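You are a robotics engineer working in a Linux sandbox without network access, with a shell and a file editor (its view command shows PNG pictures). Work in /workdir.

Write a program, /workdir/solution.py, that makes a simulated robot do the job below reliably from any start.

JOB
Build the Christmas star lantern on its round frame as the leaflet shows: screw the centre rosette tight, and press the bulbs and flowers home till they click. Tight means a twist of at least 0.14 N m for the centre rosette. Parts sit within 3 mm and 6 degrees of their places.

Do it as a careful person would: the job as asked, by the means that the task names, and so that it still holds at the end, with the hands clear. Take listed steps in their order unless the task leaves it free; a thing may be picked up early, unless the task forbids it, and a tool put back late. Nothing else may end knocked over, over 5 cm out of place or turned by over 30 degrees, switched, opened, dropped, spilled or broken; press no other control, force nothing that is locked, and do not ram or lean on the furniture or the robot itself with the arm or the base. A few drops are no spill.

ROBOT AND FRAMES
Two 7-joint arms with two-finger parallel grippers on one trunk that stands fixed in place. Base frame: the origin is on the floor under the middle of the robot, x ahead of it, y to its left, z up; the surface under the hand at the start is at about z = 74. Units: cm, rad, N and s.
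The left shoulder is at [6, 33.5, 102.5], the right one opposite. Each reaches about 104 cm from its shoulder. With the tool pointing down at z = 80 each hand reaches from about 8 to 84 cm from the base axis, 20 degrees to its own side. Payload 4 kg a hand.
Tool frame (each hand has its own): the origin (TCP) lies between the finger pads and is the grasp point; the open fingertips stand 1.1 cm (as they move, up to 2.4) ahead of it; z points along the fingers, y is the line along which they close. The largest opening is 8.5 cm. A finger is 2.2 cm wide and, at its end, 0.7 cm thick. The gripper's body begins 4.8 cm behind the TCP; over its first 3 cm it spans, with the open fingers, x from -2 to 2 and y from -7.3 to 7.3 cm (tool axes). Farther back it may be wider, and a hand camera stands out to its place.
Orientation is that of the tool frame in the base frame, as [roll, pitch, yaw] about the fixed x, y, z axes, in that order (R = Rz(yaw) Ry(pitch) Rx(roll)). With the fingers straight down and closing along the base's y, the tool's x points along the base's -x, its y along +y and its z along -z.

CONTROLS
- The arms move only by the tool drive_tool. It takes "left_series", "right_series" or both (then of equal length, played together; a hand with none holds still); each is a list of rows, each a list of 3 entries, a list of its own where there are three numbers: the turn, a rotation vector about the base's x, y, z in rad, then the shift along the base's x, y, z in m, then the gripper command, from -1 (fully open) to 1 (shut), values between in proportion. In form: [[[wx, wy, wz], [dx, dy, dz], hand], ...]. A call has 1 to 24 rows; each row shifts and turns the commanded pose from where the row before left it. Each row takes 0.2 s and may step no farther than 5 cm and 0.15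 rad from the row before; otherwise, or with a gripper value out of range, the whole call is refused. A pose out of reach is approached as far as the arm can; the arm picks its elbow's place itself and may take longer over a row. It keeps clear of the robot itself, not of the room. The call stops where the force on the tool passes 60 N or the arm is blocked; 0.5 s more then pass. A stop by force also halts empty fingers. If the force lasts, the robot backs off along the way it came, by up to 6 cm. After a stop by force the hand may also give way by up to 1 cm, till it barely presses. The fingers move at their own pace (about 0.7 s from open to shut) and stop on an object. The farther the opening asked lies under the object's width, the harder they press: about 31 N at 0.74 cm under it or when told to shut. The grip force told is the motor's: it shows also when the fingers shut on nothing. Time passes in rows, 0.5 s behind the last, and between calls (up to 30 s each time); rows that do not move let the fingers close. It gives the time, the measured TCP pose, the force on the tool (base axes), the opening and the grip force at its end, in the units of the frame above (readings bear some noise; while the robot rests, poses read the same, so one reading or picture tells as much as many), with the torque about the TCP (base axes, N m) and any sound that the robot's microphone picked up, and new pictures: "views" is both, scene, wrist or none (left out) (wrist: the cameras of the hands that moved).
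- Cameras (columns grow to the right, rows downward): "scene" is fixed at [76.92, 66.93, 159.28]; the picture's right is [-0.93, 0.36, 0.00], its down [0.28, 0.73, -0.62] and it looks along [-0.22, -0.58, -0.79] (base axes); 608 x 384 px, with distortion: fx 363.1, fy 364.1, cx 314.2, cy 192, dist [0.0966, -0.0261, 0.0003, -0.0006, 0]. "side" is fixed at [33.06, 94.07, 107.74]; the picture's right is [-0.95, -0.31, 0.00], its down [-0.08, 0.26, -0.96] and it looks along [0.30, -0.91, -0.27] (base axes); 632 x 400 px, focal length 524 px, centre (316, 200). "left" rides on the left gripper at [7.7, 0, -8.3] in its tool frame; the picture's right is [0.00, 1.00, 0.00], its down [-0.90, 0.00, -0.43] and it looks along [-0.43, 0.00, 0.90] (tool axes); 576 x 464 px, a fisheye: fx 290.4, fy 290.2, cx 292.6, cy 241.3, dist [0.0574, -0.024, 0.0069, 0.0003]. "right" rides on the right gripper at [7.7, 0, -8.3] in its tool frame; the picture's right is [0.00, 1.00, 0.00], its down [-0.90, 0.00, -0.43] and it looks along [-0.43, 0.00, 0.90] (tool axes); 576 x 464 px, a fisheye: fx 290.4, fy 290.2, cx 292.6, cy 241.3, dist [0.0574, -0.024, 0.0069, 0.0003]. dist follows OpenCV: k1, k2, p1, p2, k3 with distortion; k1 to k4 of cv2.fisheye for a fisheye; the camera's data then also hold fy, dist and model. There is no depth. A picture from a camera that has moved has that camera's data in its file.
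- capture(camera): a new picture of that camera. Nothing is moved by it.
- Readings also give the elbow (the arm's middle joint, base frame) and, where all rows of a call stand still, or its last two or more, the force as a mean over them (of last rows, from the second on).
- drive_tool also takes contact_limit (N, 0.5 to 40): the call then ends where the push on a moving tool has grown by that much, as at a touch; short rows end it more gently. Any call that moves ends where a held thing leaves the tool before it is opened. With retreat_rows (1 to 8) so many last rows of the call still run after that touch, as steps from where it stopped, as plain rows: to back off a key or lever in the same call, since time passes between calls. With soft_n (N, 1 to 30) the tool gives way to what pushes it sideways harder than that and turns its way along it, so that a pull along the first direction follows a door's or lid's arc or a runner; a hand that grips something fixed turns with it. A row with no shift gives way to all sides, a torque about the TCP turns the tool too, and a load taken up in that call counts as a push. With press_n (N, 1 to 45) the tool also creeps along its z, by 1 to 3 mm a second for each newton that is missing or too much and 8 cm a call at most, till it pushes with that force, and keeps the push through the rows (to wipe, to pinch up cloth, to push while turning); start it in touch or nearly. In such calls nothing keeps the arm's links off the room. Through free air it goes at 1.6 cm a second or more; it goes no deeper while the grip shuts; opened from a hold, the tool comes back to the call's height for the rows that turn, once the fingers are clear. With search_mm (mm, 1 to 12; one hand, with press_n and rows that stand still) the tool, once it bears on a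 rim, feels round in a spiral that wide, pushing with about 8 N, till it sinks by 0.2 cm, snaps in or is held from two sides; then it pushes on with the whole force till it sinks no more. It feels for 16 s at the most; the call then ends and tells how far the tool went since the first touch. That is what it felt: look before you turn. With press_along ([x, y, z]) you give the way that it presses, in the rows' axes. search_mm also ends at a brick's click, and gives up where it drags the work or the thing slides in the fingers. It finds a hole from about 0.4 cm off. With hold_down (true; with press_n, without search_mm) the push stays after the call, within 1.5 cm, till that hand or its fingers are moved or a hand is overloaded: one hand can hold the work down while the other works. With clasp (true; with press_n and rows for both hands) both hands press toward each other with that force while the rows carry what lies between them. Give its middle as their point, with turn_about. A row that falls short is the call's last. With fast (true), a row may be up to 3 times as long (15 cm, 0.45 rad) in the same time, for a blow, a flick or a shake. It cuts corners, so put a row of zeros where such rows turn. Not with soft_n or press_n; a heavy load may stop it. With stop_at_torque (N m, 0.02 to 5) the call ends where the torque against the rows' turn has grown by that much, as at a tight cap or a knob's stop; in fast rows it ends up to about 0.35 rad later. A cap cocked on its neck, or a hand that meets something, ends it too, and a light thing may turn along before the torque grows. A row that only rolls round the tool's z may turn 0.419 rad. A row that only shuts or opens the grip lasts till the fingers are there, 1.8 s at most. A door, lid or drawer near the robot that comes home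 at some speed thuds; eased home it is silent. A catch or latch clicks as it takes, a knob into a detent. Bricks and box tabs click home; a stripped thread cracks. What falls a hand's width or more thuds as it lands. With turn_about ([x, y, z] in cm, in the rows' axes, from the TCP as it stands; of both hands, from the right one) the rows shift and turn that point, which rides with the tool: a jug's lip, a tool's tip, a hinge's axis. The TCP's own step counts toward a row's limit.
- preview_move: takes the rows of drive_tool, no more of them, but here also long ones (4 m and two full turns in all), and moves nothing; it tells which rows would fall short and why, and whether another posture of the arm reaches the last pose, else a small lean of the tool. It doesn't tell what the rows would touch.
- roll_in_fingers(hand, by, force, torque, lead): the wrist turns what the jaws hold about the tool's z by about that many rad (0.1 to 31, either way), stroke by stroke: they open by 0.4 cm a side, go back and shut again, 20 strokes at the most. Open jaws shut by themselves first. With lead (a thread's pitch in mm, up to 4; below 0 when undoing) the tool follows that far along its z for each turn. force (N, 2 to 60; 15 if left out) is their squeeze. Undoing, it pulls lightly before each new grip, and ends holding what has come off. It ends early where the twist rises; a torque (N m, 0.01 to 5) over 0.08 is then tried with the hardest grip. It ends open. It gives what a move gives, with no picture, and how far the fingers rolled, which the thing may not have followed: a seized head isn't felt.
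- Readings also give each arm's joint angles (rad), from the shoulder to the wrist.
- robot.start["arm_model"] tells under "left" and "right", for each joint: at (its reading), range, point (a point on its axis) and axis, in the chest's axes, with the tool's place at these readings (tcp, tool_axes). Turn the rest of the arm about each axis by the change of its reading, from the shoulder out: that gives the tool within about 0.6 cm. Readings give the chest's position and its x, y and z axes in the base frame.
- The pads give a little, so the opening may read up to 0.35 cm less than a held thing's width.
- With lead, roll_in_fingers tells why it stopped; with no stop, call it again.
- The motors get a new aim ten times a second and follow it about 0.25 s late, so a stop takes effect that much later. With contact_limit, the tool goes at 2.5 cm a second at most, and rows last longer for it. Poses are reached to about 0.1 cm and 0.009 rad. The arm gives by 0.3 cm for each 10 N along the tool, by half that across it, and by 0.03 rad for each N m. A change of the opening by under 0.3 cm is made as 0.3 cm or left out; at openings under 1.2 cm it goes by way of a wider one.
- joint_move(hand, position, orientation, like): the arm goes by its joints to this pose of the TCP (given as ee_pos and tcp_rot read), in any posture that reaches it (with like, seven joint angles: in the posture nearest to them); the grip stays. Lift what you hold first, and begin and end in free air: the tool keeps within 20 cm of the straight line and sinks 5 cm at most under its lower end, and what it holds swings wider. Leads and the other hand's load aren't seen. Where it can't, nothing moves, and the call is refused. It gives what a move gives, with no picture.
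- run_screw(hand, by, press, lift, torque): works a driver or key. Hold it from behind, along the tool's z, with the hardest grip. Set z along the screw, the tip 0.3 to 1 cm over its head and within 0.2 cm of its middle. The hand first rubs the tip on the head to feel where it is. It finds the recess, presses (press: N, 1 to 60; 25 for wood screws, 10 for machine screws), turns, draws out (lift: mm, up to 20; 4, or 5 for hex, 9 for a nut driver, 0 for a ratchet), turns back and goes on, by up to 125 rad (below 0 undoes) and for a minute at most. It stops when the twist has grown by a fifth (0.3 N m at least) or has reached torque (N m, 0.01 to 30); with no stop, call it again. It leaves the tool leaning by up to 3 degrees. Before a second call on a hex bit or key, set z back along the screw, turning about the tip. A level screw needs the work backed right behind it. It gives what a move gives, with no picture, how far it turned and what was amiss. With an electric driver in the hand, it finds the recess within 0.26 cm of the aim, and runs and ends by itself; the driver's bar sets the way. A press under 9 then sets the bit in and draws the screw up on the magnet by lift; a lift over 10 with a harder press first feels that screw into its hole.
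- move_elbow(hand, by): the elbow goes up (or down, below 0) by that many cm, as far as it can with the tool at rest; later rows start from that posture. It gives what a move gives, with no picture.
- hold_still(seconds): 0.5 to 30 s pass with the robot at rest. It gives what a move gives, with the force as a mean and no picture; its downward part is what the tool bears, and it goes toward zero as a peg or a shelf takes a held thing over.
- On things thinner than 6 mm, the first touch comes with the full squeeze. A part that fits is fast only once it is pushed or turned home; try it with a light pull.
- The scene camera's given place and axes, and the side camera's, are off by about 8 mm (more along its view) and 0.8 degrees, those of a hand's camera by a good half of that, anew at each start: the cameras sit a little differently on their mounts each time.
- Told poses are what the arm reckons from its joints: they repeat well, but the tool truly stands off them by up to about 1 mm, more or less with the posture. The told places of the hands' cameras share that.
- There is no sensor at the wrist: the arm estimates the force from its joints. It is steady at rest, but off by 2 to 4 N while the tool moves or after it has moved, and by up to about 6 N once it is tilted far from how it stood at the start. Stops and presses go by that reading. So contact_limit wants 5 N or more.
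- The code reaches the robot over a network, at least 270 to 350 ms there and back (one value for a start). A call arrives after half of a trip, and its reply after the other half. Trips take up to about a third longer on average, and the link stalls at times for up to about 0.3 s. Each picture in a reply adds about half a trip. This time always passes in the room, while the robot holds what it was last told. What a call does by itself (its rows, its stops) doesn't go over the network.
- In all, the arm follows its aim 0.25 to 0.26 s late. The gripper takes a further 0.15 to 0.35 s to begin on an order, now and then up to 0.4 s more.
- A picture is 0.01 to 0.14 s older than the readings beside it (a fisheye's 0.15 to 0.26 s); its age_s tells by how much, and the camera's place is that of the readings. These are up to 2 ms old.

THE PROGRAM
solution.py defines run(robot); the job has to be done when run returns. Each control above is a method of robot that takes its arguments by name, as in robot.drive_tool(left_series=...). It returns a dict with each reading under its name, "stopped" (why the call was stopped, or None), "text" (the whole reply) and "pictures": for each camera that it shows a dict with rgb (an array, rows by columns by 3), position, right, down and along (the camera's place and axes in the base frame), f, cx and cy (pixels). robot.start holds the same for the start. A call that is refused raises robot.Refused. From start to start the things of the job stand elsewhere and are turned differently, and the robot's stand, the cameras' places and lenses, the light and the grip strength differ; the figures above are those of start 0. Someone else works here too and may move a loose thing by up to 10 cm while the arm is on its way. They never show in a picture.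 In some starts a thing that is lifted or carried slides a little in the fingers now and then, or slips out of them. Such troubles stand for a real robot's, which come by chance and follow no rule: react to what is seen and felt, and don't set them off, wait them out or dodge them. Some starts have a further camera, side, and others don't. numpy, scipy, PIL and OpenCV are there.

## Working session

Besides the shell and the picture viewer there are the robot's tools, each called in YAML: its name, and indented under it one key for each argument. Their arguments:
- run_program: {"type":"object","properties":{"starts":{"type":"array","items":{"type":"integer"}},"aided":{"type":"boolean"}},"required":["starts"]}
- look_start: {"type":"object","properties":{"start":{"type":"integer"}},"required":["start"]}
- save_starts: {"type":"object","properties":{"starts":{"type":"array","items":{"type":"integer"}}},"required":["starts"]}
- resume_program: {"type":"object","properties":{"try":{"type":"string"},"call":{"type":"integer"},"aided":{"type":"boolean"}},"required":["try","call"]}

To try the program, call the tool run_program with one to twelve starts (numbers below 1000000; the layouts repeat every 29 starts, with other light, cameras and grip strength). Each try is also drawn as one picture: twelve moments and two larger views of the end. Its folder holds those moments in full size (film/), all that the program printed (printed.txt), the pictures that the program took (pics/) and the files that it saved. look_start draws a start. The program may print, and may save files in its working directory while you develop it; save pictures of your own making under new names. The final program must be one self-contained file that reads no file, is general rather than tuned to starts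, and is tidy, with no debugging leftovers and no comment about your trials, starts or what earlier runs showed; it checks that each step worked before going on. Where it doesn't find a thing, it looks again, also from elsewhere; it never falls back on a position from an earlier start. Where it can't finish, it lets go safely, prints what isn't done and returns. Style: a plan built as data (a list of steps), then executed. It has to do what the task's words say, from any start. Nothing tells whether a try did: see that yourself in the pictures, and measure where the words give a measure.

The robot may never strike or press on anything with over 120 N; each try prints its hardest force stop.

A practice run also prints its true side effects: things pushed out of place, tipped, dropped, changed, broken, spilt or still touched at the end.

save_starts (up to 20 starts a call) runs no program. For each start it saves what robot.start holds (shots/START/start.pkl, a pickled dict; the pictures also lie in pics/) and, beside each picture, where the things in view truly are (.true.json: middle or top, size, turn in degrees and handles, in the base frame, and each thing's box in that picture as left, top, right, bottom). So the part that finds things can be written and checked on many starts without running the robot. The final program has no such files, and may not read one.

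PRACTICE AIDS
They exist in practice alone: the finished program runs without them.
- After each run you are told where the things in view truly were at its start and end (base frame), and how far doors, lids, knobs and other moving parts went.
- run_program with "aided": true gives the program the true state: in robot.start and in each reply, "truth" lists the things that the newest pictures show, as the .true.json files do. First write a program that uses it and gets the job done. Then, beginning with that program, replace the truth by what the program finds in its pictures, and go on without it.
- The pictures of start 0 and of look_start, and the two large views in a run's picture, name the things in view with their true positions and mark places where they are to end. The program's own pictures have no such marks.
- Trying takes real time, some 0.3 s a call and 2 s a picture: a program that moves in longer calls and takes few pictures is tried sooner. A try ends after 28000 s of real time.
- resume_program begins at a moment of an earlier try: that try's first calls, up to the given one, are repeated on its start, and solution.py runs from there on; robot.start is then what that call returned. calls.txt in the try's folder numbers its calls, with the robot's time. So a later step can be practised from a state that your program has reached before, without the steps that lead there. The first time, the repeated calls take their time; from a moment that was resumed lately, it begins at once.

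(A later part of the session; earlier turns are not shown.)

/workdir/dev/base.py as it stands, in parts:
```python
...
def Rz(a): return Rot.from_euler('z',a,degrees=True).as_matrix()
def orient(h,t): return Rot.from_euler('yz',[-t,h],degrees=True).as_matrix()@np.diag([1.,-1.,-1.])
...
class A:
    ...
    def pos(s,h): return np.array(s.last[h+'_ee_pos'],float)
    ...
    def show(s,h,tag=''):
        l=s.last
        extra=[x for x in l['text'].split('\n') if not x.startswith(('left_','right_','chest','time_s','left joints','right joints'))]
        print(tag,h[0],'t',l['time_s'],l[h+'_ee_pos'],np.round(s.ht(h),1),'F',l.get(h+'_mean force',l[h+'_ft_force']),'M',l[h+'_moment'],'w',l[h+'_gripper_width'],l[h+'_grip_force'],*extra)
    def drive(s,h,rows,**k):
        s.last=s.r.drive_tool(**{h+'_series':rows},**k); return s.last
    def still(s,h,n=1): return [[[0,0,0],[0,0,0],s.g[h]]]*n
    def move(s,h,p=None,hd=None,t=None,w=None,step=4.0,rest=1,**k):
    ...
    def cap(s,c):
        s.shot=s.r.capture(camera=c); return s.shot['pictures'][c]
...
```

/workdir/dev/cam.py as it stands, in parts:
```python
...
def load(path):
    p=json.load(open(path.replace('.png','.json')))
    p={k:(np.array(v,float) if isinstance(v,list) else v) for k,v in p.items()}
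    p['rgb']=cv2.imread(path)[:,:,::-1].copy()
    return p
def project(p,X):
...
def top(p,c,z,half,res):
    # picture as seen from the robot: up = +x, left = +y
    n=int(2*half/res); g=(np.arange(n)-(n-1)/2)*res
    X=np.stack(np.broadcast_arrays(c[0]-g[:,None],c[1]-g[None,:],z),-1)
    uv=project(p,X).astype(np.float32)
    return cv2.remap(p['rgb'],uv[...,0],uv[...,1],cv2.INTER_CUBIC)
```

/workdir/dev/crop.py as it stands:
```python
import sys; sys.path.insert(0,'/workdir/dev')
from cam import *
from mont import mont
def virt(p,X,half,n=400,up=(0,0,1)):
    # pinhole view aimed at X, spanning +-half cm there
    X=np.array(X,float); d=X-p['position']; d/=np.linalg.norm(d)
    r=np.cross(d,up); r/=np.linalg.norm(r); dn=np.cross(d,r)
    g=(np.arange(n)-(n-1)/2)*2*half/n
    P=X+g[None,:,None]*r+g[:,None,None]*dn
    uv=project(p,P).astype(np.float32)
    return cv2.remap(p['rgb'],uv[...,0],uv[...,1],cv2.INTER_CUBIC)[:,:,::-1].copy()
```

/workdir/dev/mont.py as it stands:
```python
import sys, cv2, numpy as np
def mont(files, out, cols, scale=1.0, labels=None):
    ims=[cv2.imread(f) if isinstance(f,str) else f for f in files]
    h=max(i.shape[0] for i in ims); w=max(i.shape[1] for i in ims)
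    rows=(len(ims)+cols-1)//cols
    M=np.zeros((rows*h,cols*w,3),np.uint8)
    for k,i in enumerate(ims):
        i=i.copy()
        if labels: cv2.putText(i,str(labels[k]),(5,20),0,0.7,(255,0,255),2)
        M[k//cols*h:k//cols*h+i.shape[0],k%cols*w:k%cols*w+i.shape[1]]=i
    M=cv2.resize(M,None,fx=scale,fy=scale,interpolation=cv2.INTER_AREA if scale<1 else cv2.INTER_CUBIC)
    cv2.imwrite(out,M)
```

View /workdir/dev/m2.png

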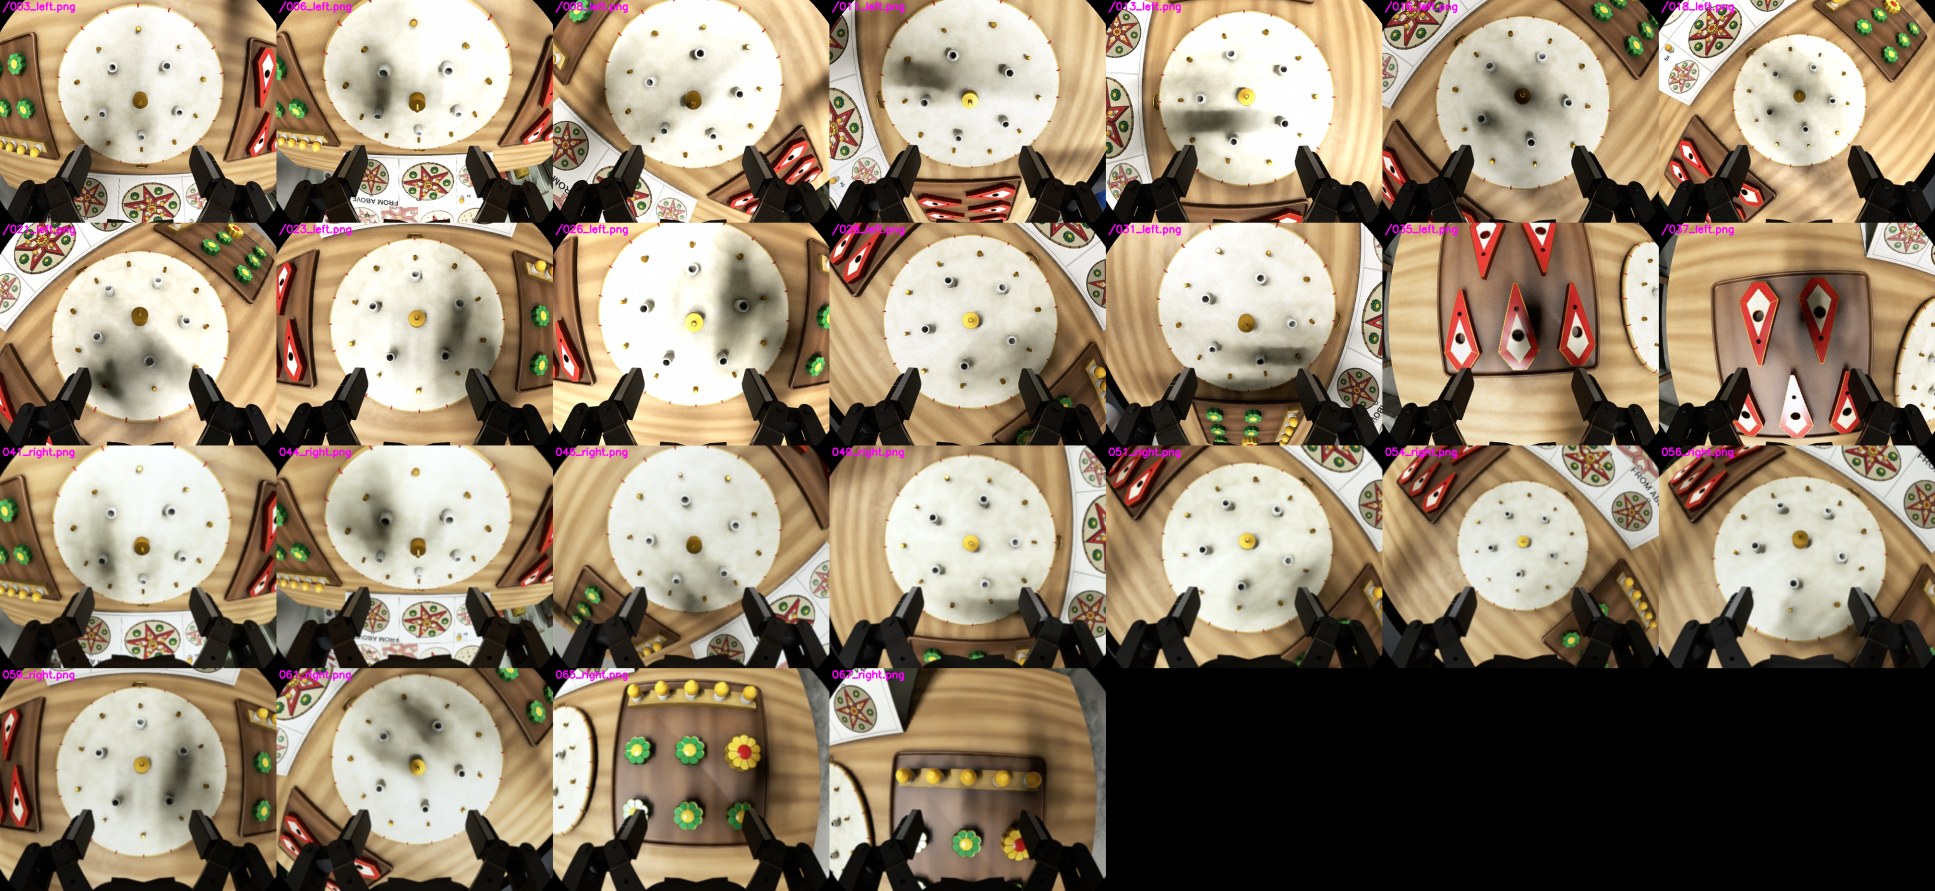

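```bash
cd /workdir; cat > dev/ba.py <<'E'
import sys,glob; sys.path.insert(0,'/workdir/dev')
from cam import *
from scipy.optimize import least_squares
from scipy.spatial.transform import Rotation as Rot
from scipy import ndimage as ni
def fix(p,k):
    B=np.array([p['right'],p['down'],p['along']]).T
    q=dict(p); q['position']=p['position']+B@k[:3]; B=B@Rot.from_rotvec(k[3:6]).as_matrix()
    q['right'],q['down'],q['along']=B.T; return q
def blobs(p):
    im=cv2.GaussianBlur(p['rgb'].astype(np.float32),(0,0),0.6)
    b=im[...,2]; bg=cv2.medianBlur(p['rgb'][...,2],31).astype(np.float32)
    y=(im[...,0]+im[...,1])/2-b
    y=y-cv2.medianBlur(np.clip(y+50,0,255).astype(np.uint8),31).astype(np.float32)+50
    lab,n=ni.label(y>25); out=[]
    for i,s in enumerate(ni.find_objects(lab)):
        m=lab[s]==i+1
        if 12<m.sum()<900:
            m=ni.binary_fill_holes(m); c=ni.center_of_mass(m); out.append((c[1]+s[1].start,c[0]+s[0].start))
    g=im.mean(-1); gb=cv2.medianBlur(g.astype(np.uint8),41)
    lab,n=ni.label((g<0.5*gb)&(y<15)); dk=[]
    for i,s in enumerate(ni.find_objects(lab)):
        m=lab[s]==i+1
        if 40<m.sum()<600:
            c=ni.center_of_mass(m); dk.append((c[1]+s[1].start,c[0]+s[0].start))
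    return np.array(out),np.array(dk)
fs=[f for f in sorted(glob.glob('/workdir/runs/006_start0/pics/*.png')) if '000_' not in f]
fs=fs[:12]+fs[14:23]
ps=[load(f) for f in fs]; bl=[blobs(p) for p in ps]; hand=[int('right' in f) for f in fs]
def model(x):
    cx,cy,yaw,r1,z1,r2,z2,r3,z3=x[:9]
    a=yaw+np.radians(72*np.arange(5))
    ring=lambda r,z,a:np.c_[cx+r*np.cos(a),cy+r*np.sin(a),np.full(5,z)]
    return np.r_[ring(r1,z1,a),ring(r2,z2,a+np.pi/5),ring(r3,z3,a)]
x=np.r_[63.6,4.8,0.035,10.3,75.6,10.6,75.4,6.3,77,np.zeros(12)]
for gate in (14,8,4,3):
    obs=[]
    for j,(p,b) in enumerate(zip(ps,bl)):
        uv=project(fix(p,x[9+6*hand[j]:15+6*hand[j]]),model(x))
        for i in range(15):
            c=b[0] if i<10 else b[1]
            d=np.linalg.norm(c-uv[i],axis=1)
            if d.min()<gate: obs.append((j,i,*c[d.argmin()]))
    obs=np.array(obs); J=obs[:,0].astype(int); I=obs[:,1].astype(int)
    def res(x):
        M=model(x); U=np.array([project(fix(p,x[9+6*h:15+6*h]),M) for p,h in zip(ps,hand)])
        return (U[J,I]-obs[:,2:]).ravel()
    r=least_squares(res,x,loss='soft_l1',f_scale=0.7); x=r.x
    print(gate,len(obs),np.sqrt(np.mean(r.fun**2)))
np.set_printoptions(precision=3,suppress=True,linewidth=150)
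print(x[:9],np.degrees(x[2])); print(x[9:12],np.degrees(x[12:15])); print(x[15:18],np.degrees(x[18:21]))
e=r.fun.reshape(-1,2)
for j in range(len(ps)):
    m=J==j
    def rj(d):
        q=fix(ps[j],x[9+6*hand[j]:15+6*hand[j]]); return (project(q,model(x)+d)[I[m]]-obs[m,2:]).ravel()
    s=least_squares(rj,np.zeros(3),loss='soft_l1',f_scale=0.5)
    print(fs[j][-13:],m.sum(),e[m].mean(0),e[m].std(0),'shift',s.x,np.sqrt(np.mean(s.fun**2)).round(2))
np.save('/workdir/dev/cal0.npy',x)
E
python3 dev/ba.py
```

```text
14 295 1.6106135993064703
8 294 1.0157777189390103
4 292 0.9825649892709857
3 290 0.9672031296118563
[63.513  4.742  0.029 10.326 75.846 10.929 75.737  6.695 76.898] 1.6416594377525735
[-0.051 -0.28   0.392] [-0.192  0.227 -0.088]
[-0.254  0.156 -0.145] [ 0.638  0.498 -0.091]
/003_left.png 14 [ 0.664 -0.238] [0.37  0.461] shift [ 0.013 -0.057  0.02 ] 0.44
/006_left.png 13 [ 0.019 -0.749] [0.442 0.504] shift [ 0.04  -0.004  0.038] 0.49
/008_left.png 15 [0.42  0.145] [0.868 0.292] shift [ 0.017 -0.031 -0.008] 0.64
/011_left.png 15 [0.414 0.676] [0.367 0.437] shift [ 0.029 -0.049 -0.008] 0.42
/013_left.png 15 [0.397 0.151] [0.538 0.389] shift [ 0.033 -0.008  0.025] 0.48
/016_left.png 15 [ 0.479 -0.026] [0.523 0.516] shift [0.027 0.025 0.038] 0.5
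/018_left.png 14 [-0.156  0.543] [0.268 0.452] shift [ 0.029 -0.051  0.004] 0.36
/021_left.png 12 [0.883 0.198] [0.427 0.781] shift [0.052 0.045 0.025] 0.63
/023_left.png 15 [-0.73   0.707] [0.593 0.633] shift [ 0.054 -0.056 -0.003] 0.63
/026_left.png 14 [-1.299  0.422] [0.722 0.701] shift [ 0.035 -0.099  0.054] 0.73
/028_left.png 15 [-1.244 -0.818] [0.652 0.297] shift [ 0.023 -0.112 -0.023] 0.53
/031_left.png 13 [-0.734 -1.586] [0.623 0.344] shift [ 0.063 -0.112  0.032] 0.54
041_right.png 13 [-1.627  0.486] [0.442 0.543] shift [-0.04   0.127  0.004] 0.49
044_right.png 11 [-1.756 -0.018] [0.29 0.65] shift [-0.032  0.13   0.035] 0.58
046_right.png 14 [-0.523  0.977] [0.388 0.668] shift [-0.037  0.088  0.017] 0.51
049_right.png 15 [0.467 0.883] [0.587 0.415] shift [-0.04   0.07   0.005] 0.5
051_right.png 15 [ 1.236 -0.083] [0.846 0.379] shift [-0.074  0.068 -0.027] 0.59
054_right.png 12 [0.274 0.215] [0.606 0.36 ] shift [-0.01   0.048 -0.068] 0.46
056_right.png 12 [ 1.249 -0.229] [0.544 0.27 ] shift [-0.088  0.057  0.007] 0.34
059_right.png 13 [ 0.535 -1.529] [0.395 0.574] shift [-0.117  0.046 -0.069] 0.44
061_right.png 15 [-0.53  -1.547] [0.304 0.535] shift [-0.119  0.063 -0.005] 0.37
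```

```bash
cd /workdir; cat >> dev/cam.py <<'E'
from scipy.spatial.transform import Rotation as Rot
def fix(p,k):
    B=np.array([p['right'],p['down'],p['along']]).T
    q=dict(p); q['position']=p['position']+B@k[:3]; B=B@Rot.from_rotvec(k[3:6]).as_matrix()
    q['right'],q['down'],q['along']=B.T; return q
def grid(im,half,step=1):
    im=im.copy(); n=im.shape[0]; s=n/(2*half)
    for k in np.arange(-int(half),int(half)+1,step):
        u=int(round((n-1)/2+k*s)); ov=im.copy()
        cv2.line(ov,(u,0),(u,n),(255,255,0),1); cv2.line(ov,(0,u),(n,u),(255,255,0),1); im=cv2.addWeighted(ov,0.6 if k==0 else 0.25,im,0.4 if k==0 else 0.75,0)
    return im
E
python3 -c "
import sys; sys.path.insert(0,'dev')
from crop import *
x=np.load('dev/cal0.npy')
L=lambda n: fix(load('runs/'+n+'.png'),x[9:15] if 'left' in n else x[15:21])
ims=[grid(top(L('005_start0/pics/032_left'),[57.4,46.1],76.2,7,0.0175)[:,:,::-1],7),grid(top(L('006_start0/pics/037_left'),[71.3,42.8],76.2,7,0.0175)[:,:,::-1],7)]
mont(ims,'dev/m1.png',2)
"
```

```text
(no output)
```

View /workdir/dev/m1.png

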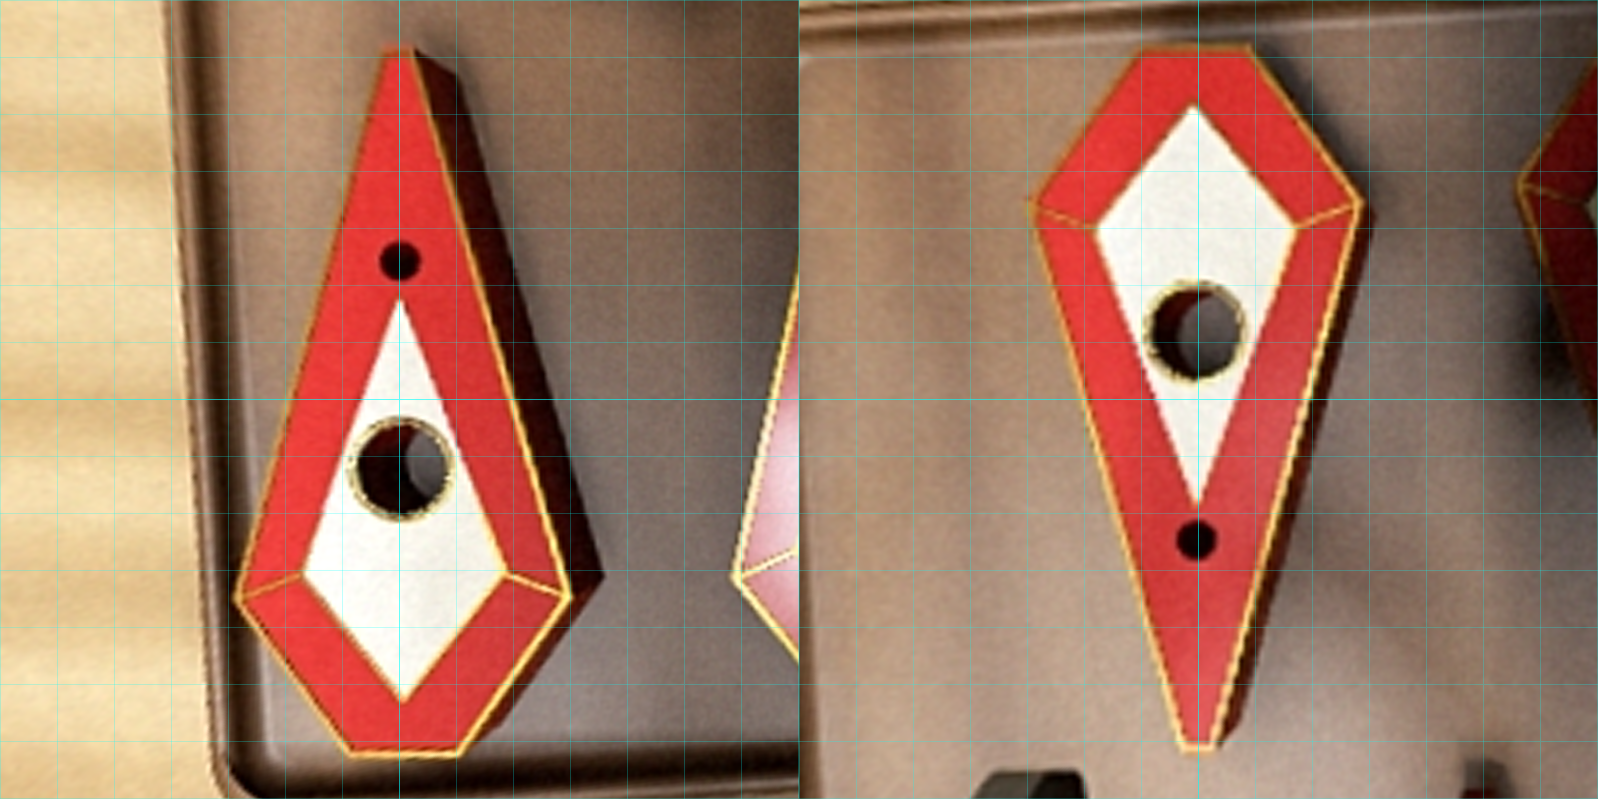

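```bash
cd /workdir; cat >> dev/base.py <<'E'
    def exact(s,h,p,hd=None,t=None,**k):
        s.move(h,p,hd,t,rest=2,**k)
        for i in range(3):
            if np.linalg.norm(s.pos(h)-p)<0.03: break
            s.move(h,p,hd,t,rest=1)
def U(a): return np.array([np.cos(np.radians(a)),np.sin(np.radians(a)),0.])
def ahead(w): return 1.1+5.715*np.sqrt(1-((w-1)/11.43)**2)-4.313
Z=np.array([0,0,1.])
E
cat > dev/e3.py <<'E'
def run(robot):
    a=A(robot); h='left'
    c=np.array([63.54,4.69,75.2]); yaw=1.64
    a.move('right',[45,-35,100])
    def point(hole,ang,hd,t,k,err=(0,0,0)):
        R=orient(hd,t)
        # lower pad corner 0.3 above the part's foot
        tip=np.array(hole)+U(ang)*1.1+Z*(0.3+1.1*np.sin(np.radians(t)))
        p=tip-R[:,2]*ahead(4.6)
        a.move(h,p+Z*8,hd,t,w=6.6); a.exact(h,p+Z*3,hd,t); a.show(h,'above '+str((p+Z*3).round(2))); a.cap(h)
        a.exact(h,p,hd,t,step=1.5); a.show(h,'at '+str(p.round(2)))
        a.move(h,w=0,rest=3); a.show(h,'shut'); a.cap(h)
        a.move(h,p+Z*6,rest=2); a.show(h,'lifted'); a.cap(h)
        d=yaw+72*k; turn=(d-ang+180)%360-180
        q=c+U(d)*6.7+Rz(turn)@(p-hole)+err
        a.move(h,q+Z*6,hd+turn,t)
        a.exact(h,q+Z*2.4,hd+turn,t); a.show(h,'hover '+str((q+Z*2.4).round(2))); a.cap(h); a.cap('side')
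        a.move(h,a.pos(h)-Z*3.0,step=0.25,rest=2,contact_limit=8); a.show(h,'down '+str(q.round(2))); a.cap(h)
        a.move(h,w=6.2,rest=2); a.show(h,'open')
        a.move(h,a.pos(h)+Z*7,rest=2); a.cap(h)
    point([56.18,46.07,74.6],0.3,0.3,0,1)
    point([56.70,37.53,74.6],3.0,3.0,22,0)
    point([57.20,29.05,74.6],6.0,6.0,22,-1)
    point([72.5,42.8,74.6],180.3,0.3,0,2,(0.15,0,0))
    point([73.0,34.26,74.6],183.0,3.0,15,-2,(0,0.25,0))
E
cat dev/base.py dev/e3.py > solution.py
```

```text
(no output)
```

run_program:
  starts: [0]

```text
start 0: the program ran to its end; ended at 190 s after 131 calls; force stops 0; side effects: none; picture: runs/007_start0/film.png
truly, at the start (base frame, cm): round lantern frame middle [64.5, 4.8, 76.1], turned -88.0 degrees; star point middle [57.4, 46.1, 75.4], turned -90.0 degrees; star point middle [57.9, 37.6, 75.4], turned -87.0 degrees; star point middle [58.4, 29.2, 75.4], turned -84.0 degrees; star point middle [71.3, 42.8, 75.4], turned 90.0 degrees; star point middle [71.8, 34.2, 75.4], turned 93.0 degrees; lantern bulb middle [74.7, -18.7, 77.0], turned -92.0 degrees; shell flower middle [55.7, -19.1, 75.5], turned -92.0 degrees; lantern bulb middle [74.6, -23.2, 77.0], turned -92.0 degrees; shell flower middle [55.5, -27.1, 75.5], turned -92.0 degrees; lantern bulb middle [74.5, -27.7, 77.0], turned -92.0 degrees; shell flower middle [55.2, -35.1, 75.5], turned -92.0 degrees; lantern bulb middle [74.3, -32.2, 77.0], turned -92.0 degrees; shell flower middle [65.2, -19.4, 75.5], turned -92.0 degrees; lantern bulb middle [74.2, -36.7, 77.0], turned -92.0 degrees; shell flower middle [65.0, -27.4, 75.5], turned -92.0 degrees
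truly, at the end (base frame, cm): round lantern frame middle [64.5, 4.8, 76.1], turned -88.0 degrees; star point middle [64.3, 45.1, 75.4], turned -78.0 degrees; star point middle [71.4, 5.0, 76.2], turned -88.0 degrees; star point middle [66.2, -2.9, 77.6], turned -160.0 degrees; star point middle [71.3, 44.0, 75.4], turned 106.0 degrees; star point middle [57.4, 0.1, 76.2], turned 128.0 degrees; lantern bulb middle [74.7, -18.7, 77.0], turned -92.0 degrees; shell flower middle [55.7, -19.1, 75.5], turned -92.0 degrees; lantern bulb middle [74.6, -23.2, 77.0], turned -92.0 degrees; shell flower middle [55.5, -27.1, 75.5], turned -92.0 degrees; lantern bulb middle [74.5, -27.7, 77.0], turned -92.0 degrees; shell flower middle [55.2, -35.1, 75.5], turned -92.0 degrees; lantern bulb middle [74.3, -32.2, 77.0], turned -92.0 degrees; shell flower middle [65.2, -19.4, 75.5], turned -92.0 degrees; lantern bulb middle [74.2, -36.7, 77.0], turned -92.0 degrees; shell flower middle [65.0, -27.4, 75.5], turned -92.0 degrees
  22.1] F [-1.2, 0.6, -1.2] M [-0.13, -0.13, 0.08] w 4.83 30.7
down [65.88 -1.88 77.96] l t 112.2 [65.9, -1.97, 79.85] [-70.4  21.8] F [-2.9, 0.5, 3.1] M [0.1, -0.28, 0.2] w 4.83 30.5 stopped in row 5 (left hand): the force on the tool changed by as much as was asked; the commanded pose now lies on the row's line, as far along as the tool got
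open l t 114.7 [65.89, -1.97, 79.85] [-70.3  21.8] F [-3.01, 0.48, 2.62] M [0.1, -0.27, 0.2] w 6.21 0.0
above [71.4  42.79 80.11] l t 126.4 [71.44, 42.84, 80.05] [ 0.3 -0.1] F [-1.1, -0.3, -2.0] M [0.04, -0.01, -0.14] w 6.59 0.1
at [71.4  42.79 77.11] l t 132.4 [71.33, 42.65, 76.88] [0.6 0.3] F [-0.9, -0.2, 3.0] M [-0.03, -0.03, 0.02] w 6.85 1.1
shut l t 134.5 [71.3, 42.74, 77.08] [0.5 0.3] F [-1.37, -0.08, 4.04] M [-0.12, -0.08, 0.11] w 2.64 18.2 stopped in row 1 (left hand): the held thing left the tool; the commanded pose is now the measured one
lifted l t 136.8 [71.36, 42.78, 83.1] [0.5 0.4] F [-0.32, 0.41, -2.47] M [-0.04, 0.05, 0.08] w 0.0 24.8
hover [57.25  9.09 80.11] l t 144.8 [57.27, 9.11, 80.1] [-34.5  -0. ] F [-2.3, 1.4, -1.1] M [-0.13, -0.33, 0.0] w 0.0 24.6
down [57.25  9.09 77.71] l t 148.0 [57.21, 9.11, 79.44] [-34.5  -0.1] F [-2.1, 0.2, -0.3] M [-0.05, -0.33, 0.01] w 0.0 21.2 stopped in row 6 (left hand): the force on the tool changed by as much as was asked; the commanded pose now lies on the row's line, as far along as the tool got
open l t 150.9 [57.22, 9.06, 79.45] [-34.5  -0. ] F [-0.73, -0.22, -0.32] M [-0.08, -0.08, -0.03] w 6.21 0.0
above [71.33 34.17 80.32] l t 161.2 [71.29, 34.27, 80.31] [ 2.8 15. ] F [-2.4, 0.4, -0.6] M [-0.06, -0.29, -0.01] w 6.59 0.1
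at [71.33 34.17 77.32] l t 167.5 [71.38, 34.18, 77.33] [ 2.8 15. ] F [-3.2, 0.8, -1.6] M [-0.06, -0.4, 0.04] w 6.64 0.0
shut l t 169.7 [71.38, 34.18, 77.33] [ 2.8 15. ] F [-3.17, 0.83, -1.64] M [-0.07, -0.43, 0.04] w 4.56 30.4
lifted l t 171.9 [71.31, 34.15, 83.39] [ 2.7 14.8] F [-2.66, 1.16, -1.68] M [-0.1, -0.38, -0.14] w 4.56 30.6
hover [56.91 -0.17 80.32] l t 180.8 [56.95, -0.16, 80.29] [37.8 15.2] F [-1.7, 1.2, -1.3] M [-0.28, -0.26, -0.09] w 4.56 30.3
down [56.91 -0.17 77.92] l t 185.3 [57.0, -0.22, 78.11] [37.8 15.4] F [-1.5, 1.5, -0.7] M [-0.18, -0.26, -0.05] w 4.56 30.4 stopped in row 12 (left hand): the force on the tool changed by as much as was asked; the commanded pose now lies on the row's line, as far along as the tool got
open l t 187.8 [56.91, -0.18, 78.13] [37.8 15.1] F [-0.89, 0.67, -1.59] M [-0.02, -0.09, 0.05] w 6.24 0.0
```

```bash
cd /workdir; head -22 runs/007_start0/printed.txt | cut -c1-190; head -30 runs/007_start0/calls.txt | tr '\n' ';'; python3 -c "
import sys,glob; sys.path.insert(0,'dev')
from mont import *
fs=sorted(glob.glob('runs/007_start0/pics/*left.png'))
fs=[f for f in fs if '000_' not in f]
mont(fs,'dev/m2.png',6,0.55,[f[-13:] for f in fs])
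"
```

```text
above [57.28 46.08 80.11] l t 14.2 [57.25, 46.07, 80.13] [0.3 0.4] F [-2.0, -0.4, -0.3] M [0.17, -0.28, 0.09] w 6.64 0.2
at [57.28 46.08 77.11] l t 20.6 [57.29, 46.07, 77.1] [0.3 0.4] F [-2.0, 0.4, -1.0] M [-0.2, -0.33, 0.2] w 6.64 0.1
shut l t 23.2 [57.27, 46.07, 77.08] [0.3 0.3] F [-2.09, 0.61, -0.99] M [-0.24, -0.35, 0.19] w 0.0 25.0
lifted l t 25.4 [57.26, 46.08, 83.14] [0.3 0.3] F [-2.27, -0.22, -1.82] M [0.09, -0.34, 0.17] w 0.0 25.5
hover [65.74 12.17 80.11] l t 34.7 [65.72, 12.19, 80.08] [73.4  0.1] F [-2.0, 1.4, -1.2] M [-0.06, -0.08, 0.0] w 0.0 25.0
down [65.74 12.17 77.71] l t 37.9 [65.78, 12.21, 79.45] [73.4  0.1] F [-1.0, 1.1, 0.3] M [-0.05, 0.06, -0.08] w 0.0 25.1 stopped in row 6 (left hand): the force on the tool changed by as muc
open l t 40.8 [65.72, 12.19, 79.42] [73.4  0.1] F [-1.4, 1.01, -2.01] M [-0.23, -0.16, -0.04] w 6.27 0.0
above [56.97 37.54 80.36] l t 51.6 [56.95, 37.52, 80.33] [ 2.8 22.2] F [-2.7, 2.4, -2.3] M [-0.45, -0.44, -0.15] w 6.69 0.1
at [56.97 37.54 77.36] l t 57.8 [56.98, 37.55, 77.33] [ 2.9 21.8] F [-2.3, 1.8, -2.3] M [-0.19, -0.21, -0.04] w 6.69 0.0
shut l t 60.2 [56.97, 37.55, 77.36] [ 2.8 21.8] F [-2.12, 1.45, -2.43] M [-0.11, -0.2, -0.02] w 4.88 30.6
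lifted l t 62.5 [56.9, 37.53, 83.37] [ 2.9 21.8] F [-2.35, 1.13, -2.65] M [-0.23, -0.54, 0.02] w 4.88 30.6
hover [70.51  4.89 80.36] l t 71.5 [70.43, 4.92, 80.36] [ 1.4 21.8] F [-2.2, 1.9, -3.2] M [-0.33, -0.48, 0.01] w 4.88 30.3
down [70.51  4.89 77.96] l t 76.0 [70.45, 4.93, 78.13] [ 1.4 21.8] F [-3.0, 1.4, -1.0] M [-0.26, -0.28, 0.07] w 4.88 30.8 stopped in row 12 (left hand): the force on the tool changed by as m
open l t 78.6 [70.46, 4.93, 78.14] [ 1.4 21.8] F [-2.85, 1.25, -1.25] M [-0.24, -0.26, 0.07] w 6.21 0.0
above [57.47 29.08 80.36] l t 89.1 [57.39, 29.11, 80.41] [ 5.9 22. ] F [-1.3, 1.6, -2.2] M [-0.27, -0.2, -0.02] w 6.59 0.2
at [57.47 29.08 77.36] l t 95.3 [57.52, 29.11, 77.35] [ 5.9 21.8] F [-4.4, 1.1, -3.6] M [-0.23, -0.68, -0.11] w 6.59 0.0
shut l t 97.7 [57.5, 29.12, 77.4] [ 5.9 21.9] F [-4.11, 0.94, -2.49] M [-0.17, -0.68, -0.08] w 4.88 30.6
lifted l t 100.0 [57.47, 29.09, 83.25] [ 5.9 21.9] F [-1.62, 2.47, -2.84] M [-0.19, -0.36, -0.12] w 4.88 31.0
hover [65.88 -1.88 80.36] l t 109.1 [65.87, -1.93, 80.37] [-70.4  22.1] F [-1.2, 0.6, -1.2] M [-0.13, -0.13, 0.08] w 4.83 30.7
down [65.88 -1.88 77.96] l t 112.2 [65.9, -1.97, 79.85] [-70.4  21.8] F [-2.9, 0.5, 3.1] M [0.1, -0.28, 0.2] w 4.83 30.5 stopped in row 5 (left hand): the force on the tool changed by as muc
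open l t 114.7 [65.89, -1.97, 79.85] [-70.3  21.8] F [-3.01, 0.48, 2.62] M [0.1, -0.27, 0.2] w 6.21 0.0
above [71.4  42.79 80.11] l t 126.4 [71.44, 42.84, 80.05] [ 0.3 -0.1] F [-1.1, -0.3, -2.0] M [0.04, -0.01, -0.14] w 6.59 0.1
1 1.5 s drive_tool;2 7.2 s drive_tool;3 8.5 s drive_tool;4 10.2 s drive_tool;5 11.5 s drive_tool;6 12.8 s drive_tool;7 14.2 s drive_tool;8 14.7 s capture;9 16.8 s drive_tool;10 18.1 s drive_tool;11 19.4 s drive_tool;12 20.6 s drive_tool;13 23.2 s drive_tool;14 23.6 s capture;15 25.4 s drive_tool;16 25.8 s capture;17 29.4 s drive_tool;18 30.9 s drive_tool;19 32.1 s drive_tool;20 33.4 s drive_tool;21 34.7 s drive_tool;22 35.1 s capture;23 35.6 s capture;24 37.9 s drive_tool;25 38.3 s capture;26 40.8 s drive_tool;27 42.5 s drive_tool;28 42.9 s capture;29 46.1 s drive_tool;30 47.8 s drive_tool;
```

View /workdir/dev/m2.png

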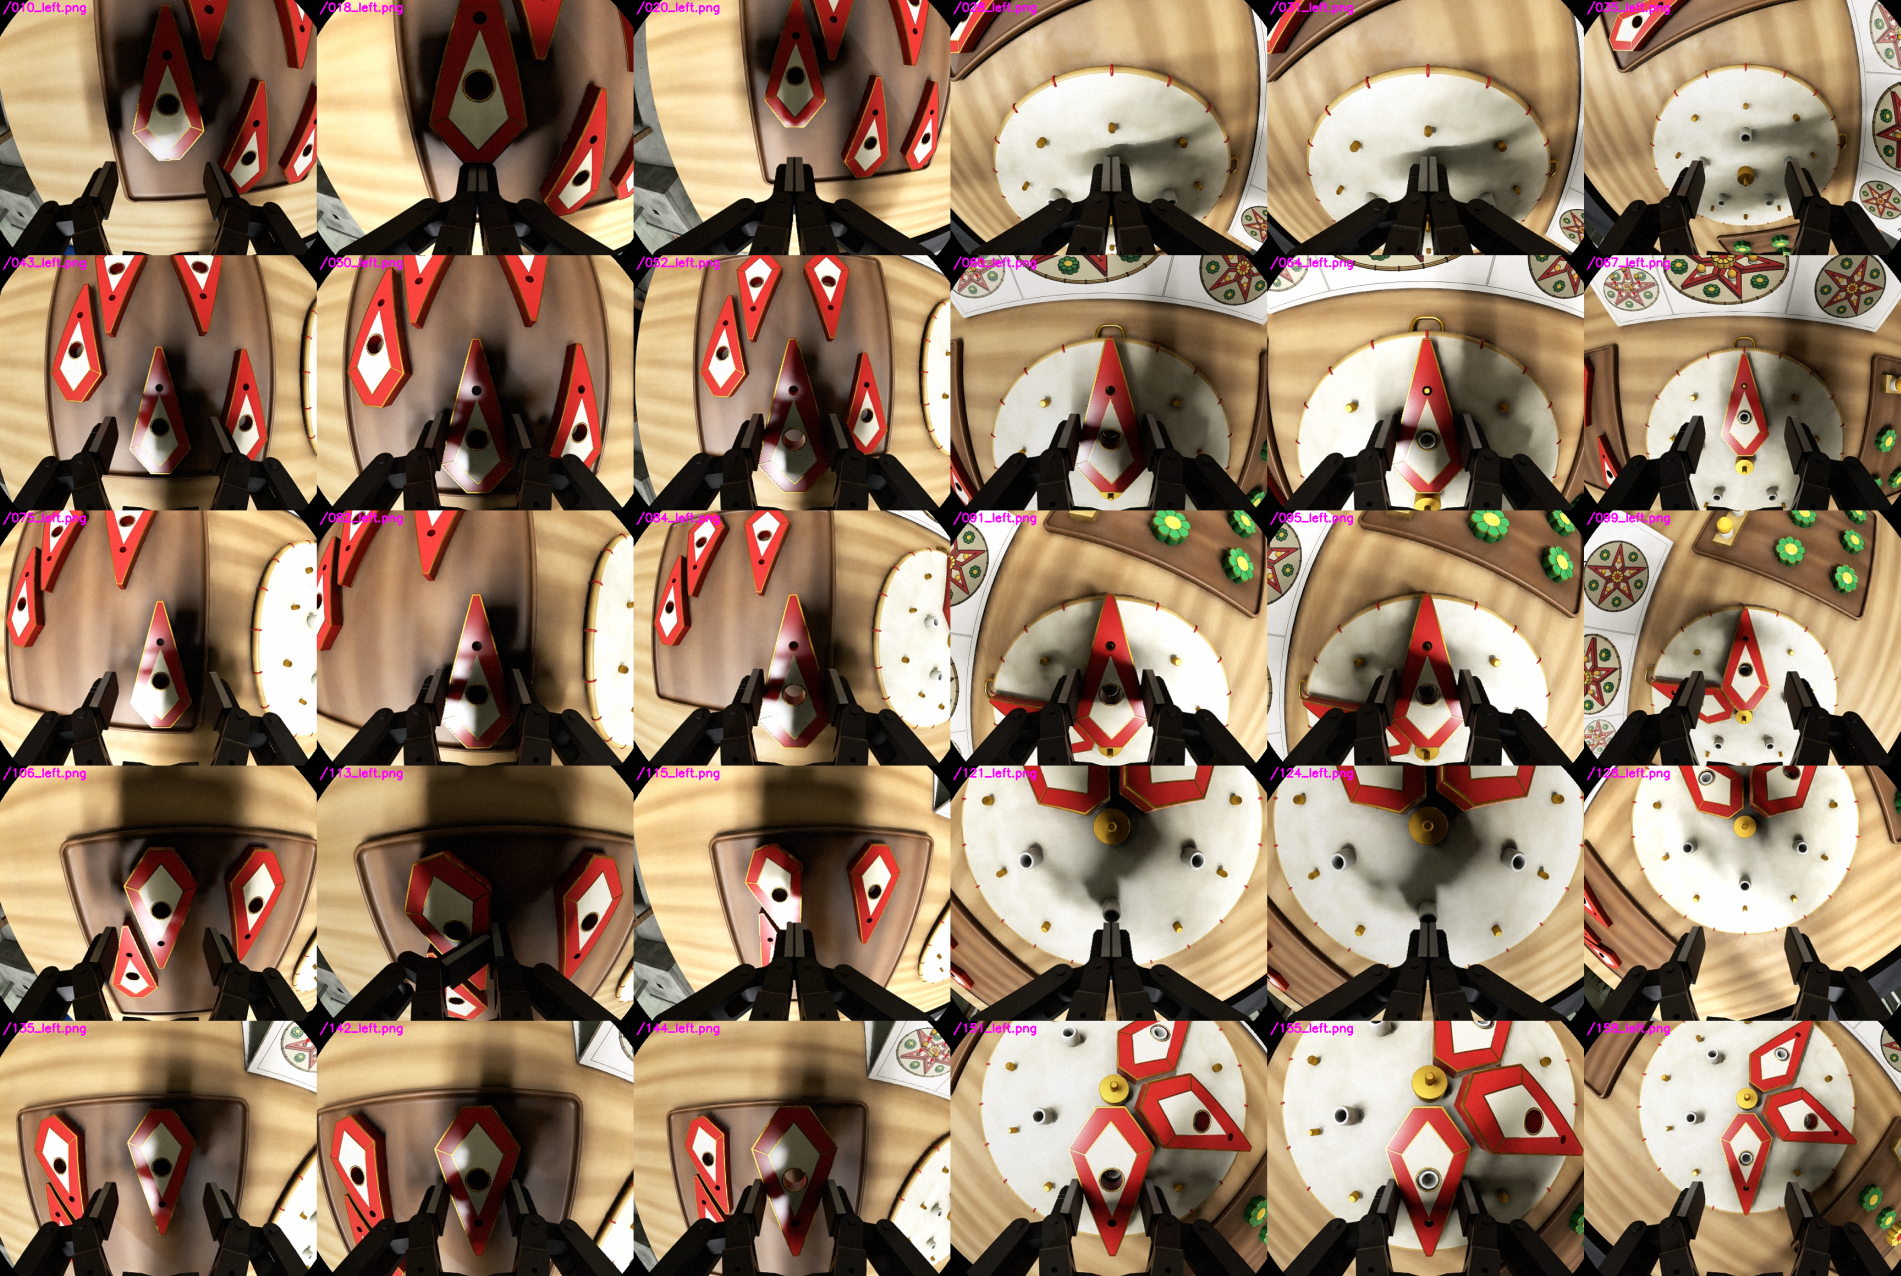

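```bash
cd /workdir; python3 -c "
import sys; sys.path.insert(0,'dev')
from crop import *
x=np.load('dev/cal0.npy')
L=lambda n: fix(load('runs/'+n+'.png'),x[9:15] if 'left' in n else x[15:21])
T=lambda n,c,z:grid(top(L(n),c,z,3,0.015)[:,:,::-1],3)
V=lambda n,c:grid(virt(L(n),c,3),3)
ims=[T('006_start0/pics/065_right',[64.8,-35.4],76.6),T('005_start0/pics/042_right',[64.8,-35.4],76.6),T('005_start0/pics/039_right',[64.8,-35.4],76.6),V('005_start0/pics/044_right',[64.8,-35.4,76.6]),
T('006_start0/pics/065_right',[55.5,-27.1],76.2),T('005_start0/pics/044_right',[55.5,-27.1],76.2),T('006_start0/pics/067_right',[74.5,-27.7],78),V('005_start0/pics/042_right',[74.2,-36.7,77.3])]
mont(ims,'dev/m1.png',4)
"
```

```text
(no output)
```

View /workdir/dev/m1.png

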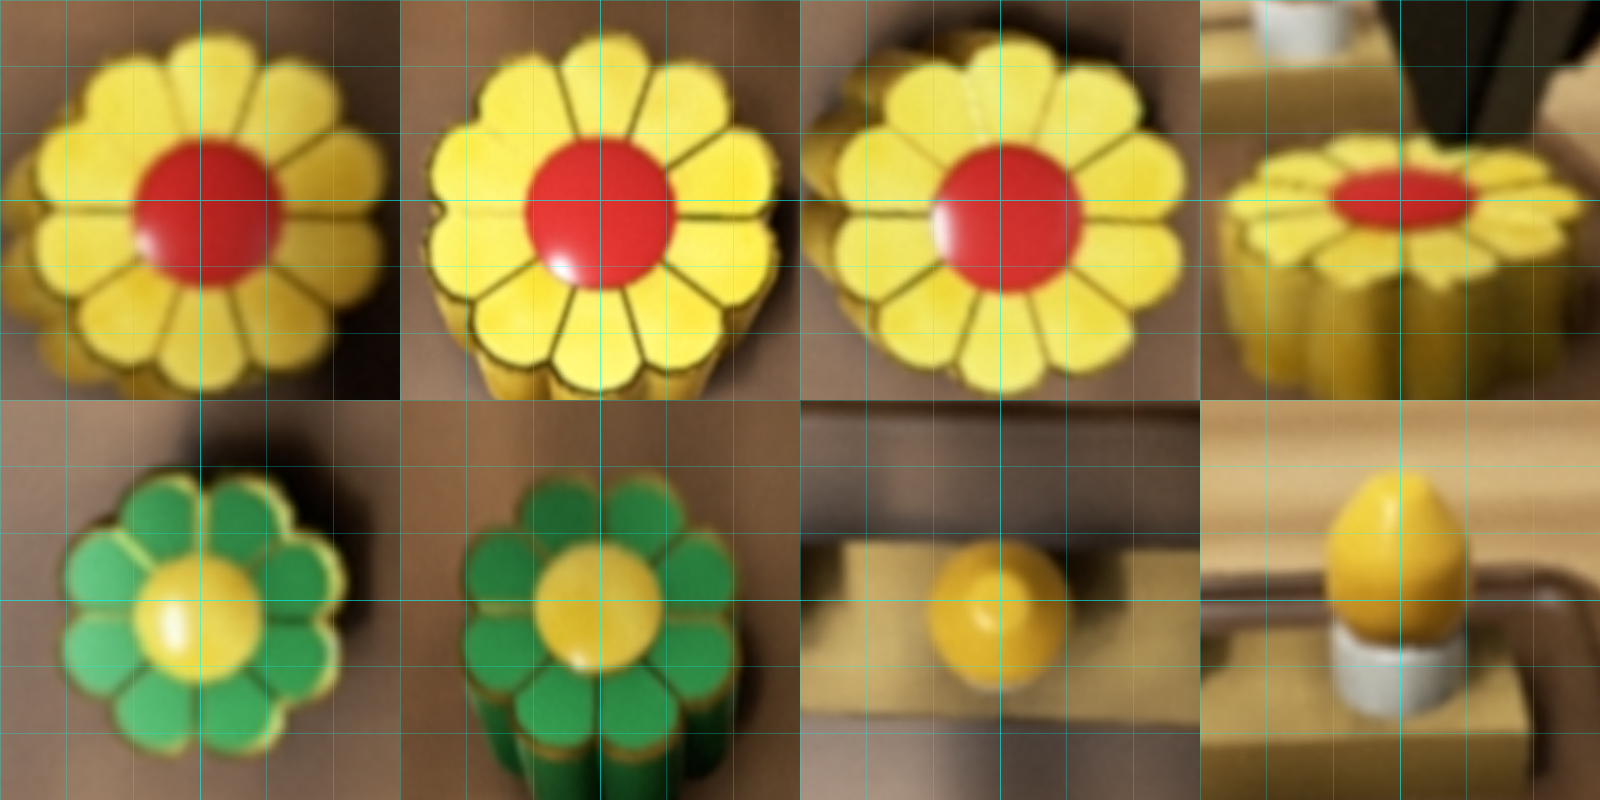

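```bash
cd /workdir; cat > dev/e4.py <<'E'
def run(robot):
    a=A(robot); h='right'
    c=np.array([63.44,4.80,75.4]); yaw=1.64
    a.move('left',[45,35,100])
    a.move(h,[55,-22,84],20,30)
    z=[[0,0,0],[0,0,0],-1]
    for d in (0,0,0.03,0.03,0.03,0.03,0,-0.03,-0.03,-0.03,-0.03,0,0.5,-0.5,3,-3):
        a.drive(h,[[[0,0,0],[d/100,0,0],-1],z]); print(d,a.last['right_ee_pos'],a.last['right_tcp_rot'],a.last['right_ft_force'])
    def flower(xy,hd,t,k,hd2,mode,err=(0,0,0),w=4.2,low=0.3,r=10.93,dk=36,hover=1.4,wo=6):
        R=orient(hd,t); foot=np.array(xy)
        tip=foot+Z*(low+1.1*np.sin(np.radians(t)))
        p=tip-R[:,2]*ahead(w)
        a.move(h,p+Z*8,hd,t,w=wo); a.move(h,p+Z*3,hd,t,rest=2); a.cap(h)
        a.move(h,p,hd,t,step=1.5); a.show(h,'at '+str(p.round(2)))
        a.move(h,w=0,rest=3); a.show(h,'shut')
        a.move(h,p+Z*6,rest=2); a.cap(h)
        d=yaw+72*k+dk; turn=hd2-hd
        q=c+U(d)*r+Rz(turn)@(p-foot)+err
        a.move(h,q+Z*6,hd2,t)
        a.move(h,q+Z*hover,hd2,t,rest=2); a.show(h,'hover '+str((q+Z*hover).round(2))); a.cap(h); a.cap('side')
        if mode=='search':
            a.move(h,a.pos(h)-Z*2.0,step=0.25,rest=2,contact_limit=6); a.show(h,'touch '+str(q.round(2)))
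            a.drive(h,a.still(h,5),press_n=25,search_mm=4,press_along=[0,0,-1]); a.show(h,'search')
        elif mode=='press':
            a.drive(h,a.still(h,12),press_n=20,press_along=[0,0,-1]); a.show(h,'press')
        else:
            a.move(h,a.pos(h)-Z*2.6,step=0.2,rest=2,contact_limit=30); a.show(h,'down '+str(q.round(2)))
        a.cap(h)
        a.move(h,w=wo,rest=2); a.show(h,'open')
        a.move(h,a.pos(h)+Z*7,rest=2); a.cap(h)
    flower([55.4,-27.08,74.6],0,30,0,30,'down')
    flower([55.1,-35.08,74.6],0,30,1,30,'search',(0.25,0,0))
    flower([65.1,-19.38,74.6],0,30,2,30,'press')
    flower([74.6,-18.68,74.8],0,30,0,30,'down',w=2,low=1.4,r=6.7,dk=0,hover=2.4,wo=3.4,err=(0,0,0.0))
    flower([74.5,-23.18,74.8],0,30,1,30,'search',w=2,low=1.9,r=6.7,dk=0,hover=2.4,wo=3.4,err=(0.2,0,0.0))
E
cat dev/base.py dev/e4.py > solution.py
```

```text
(no output)
```

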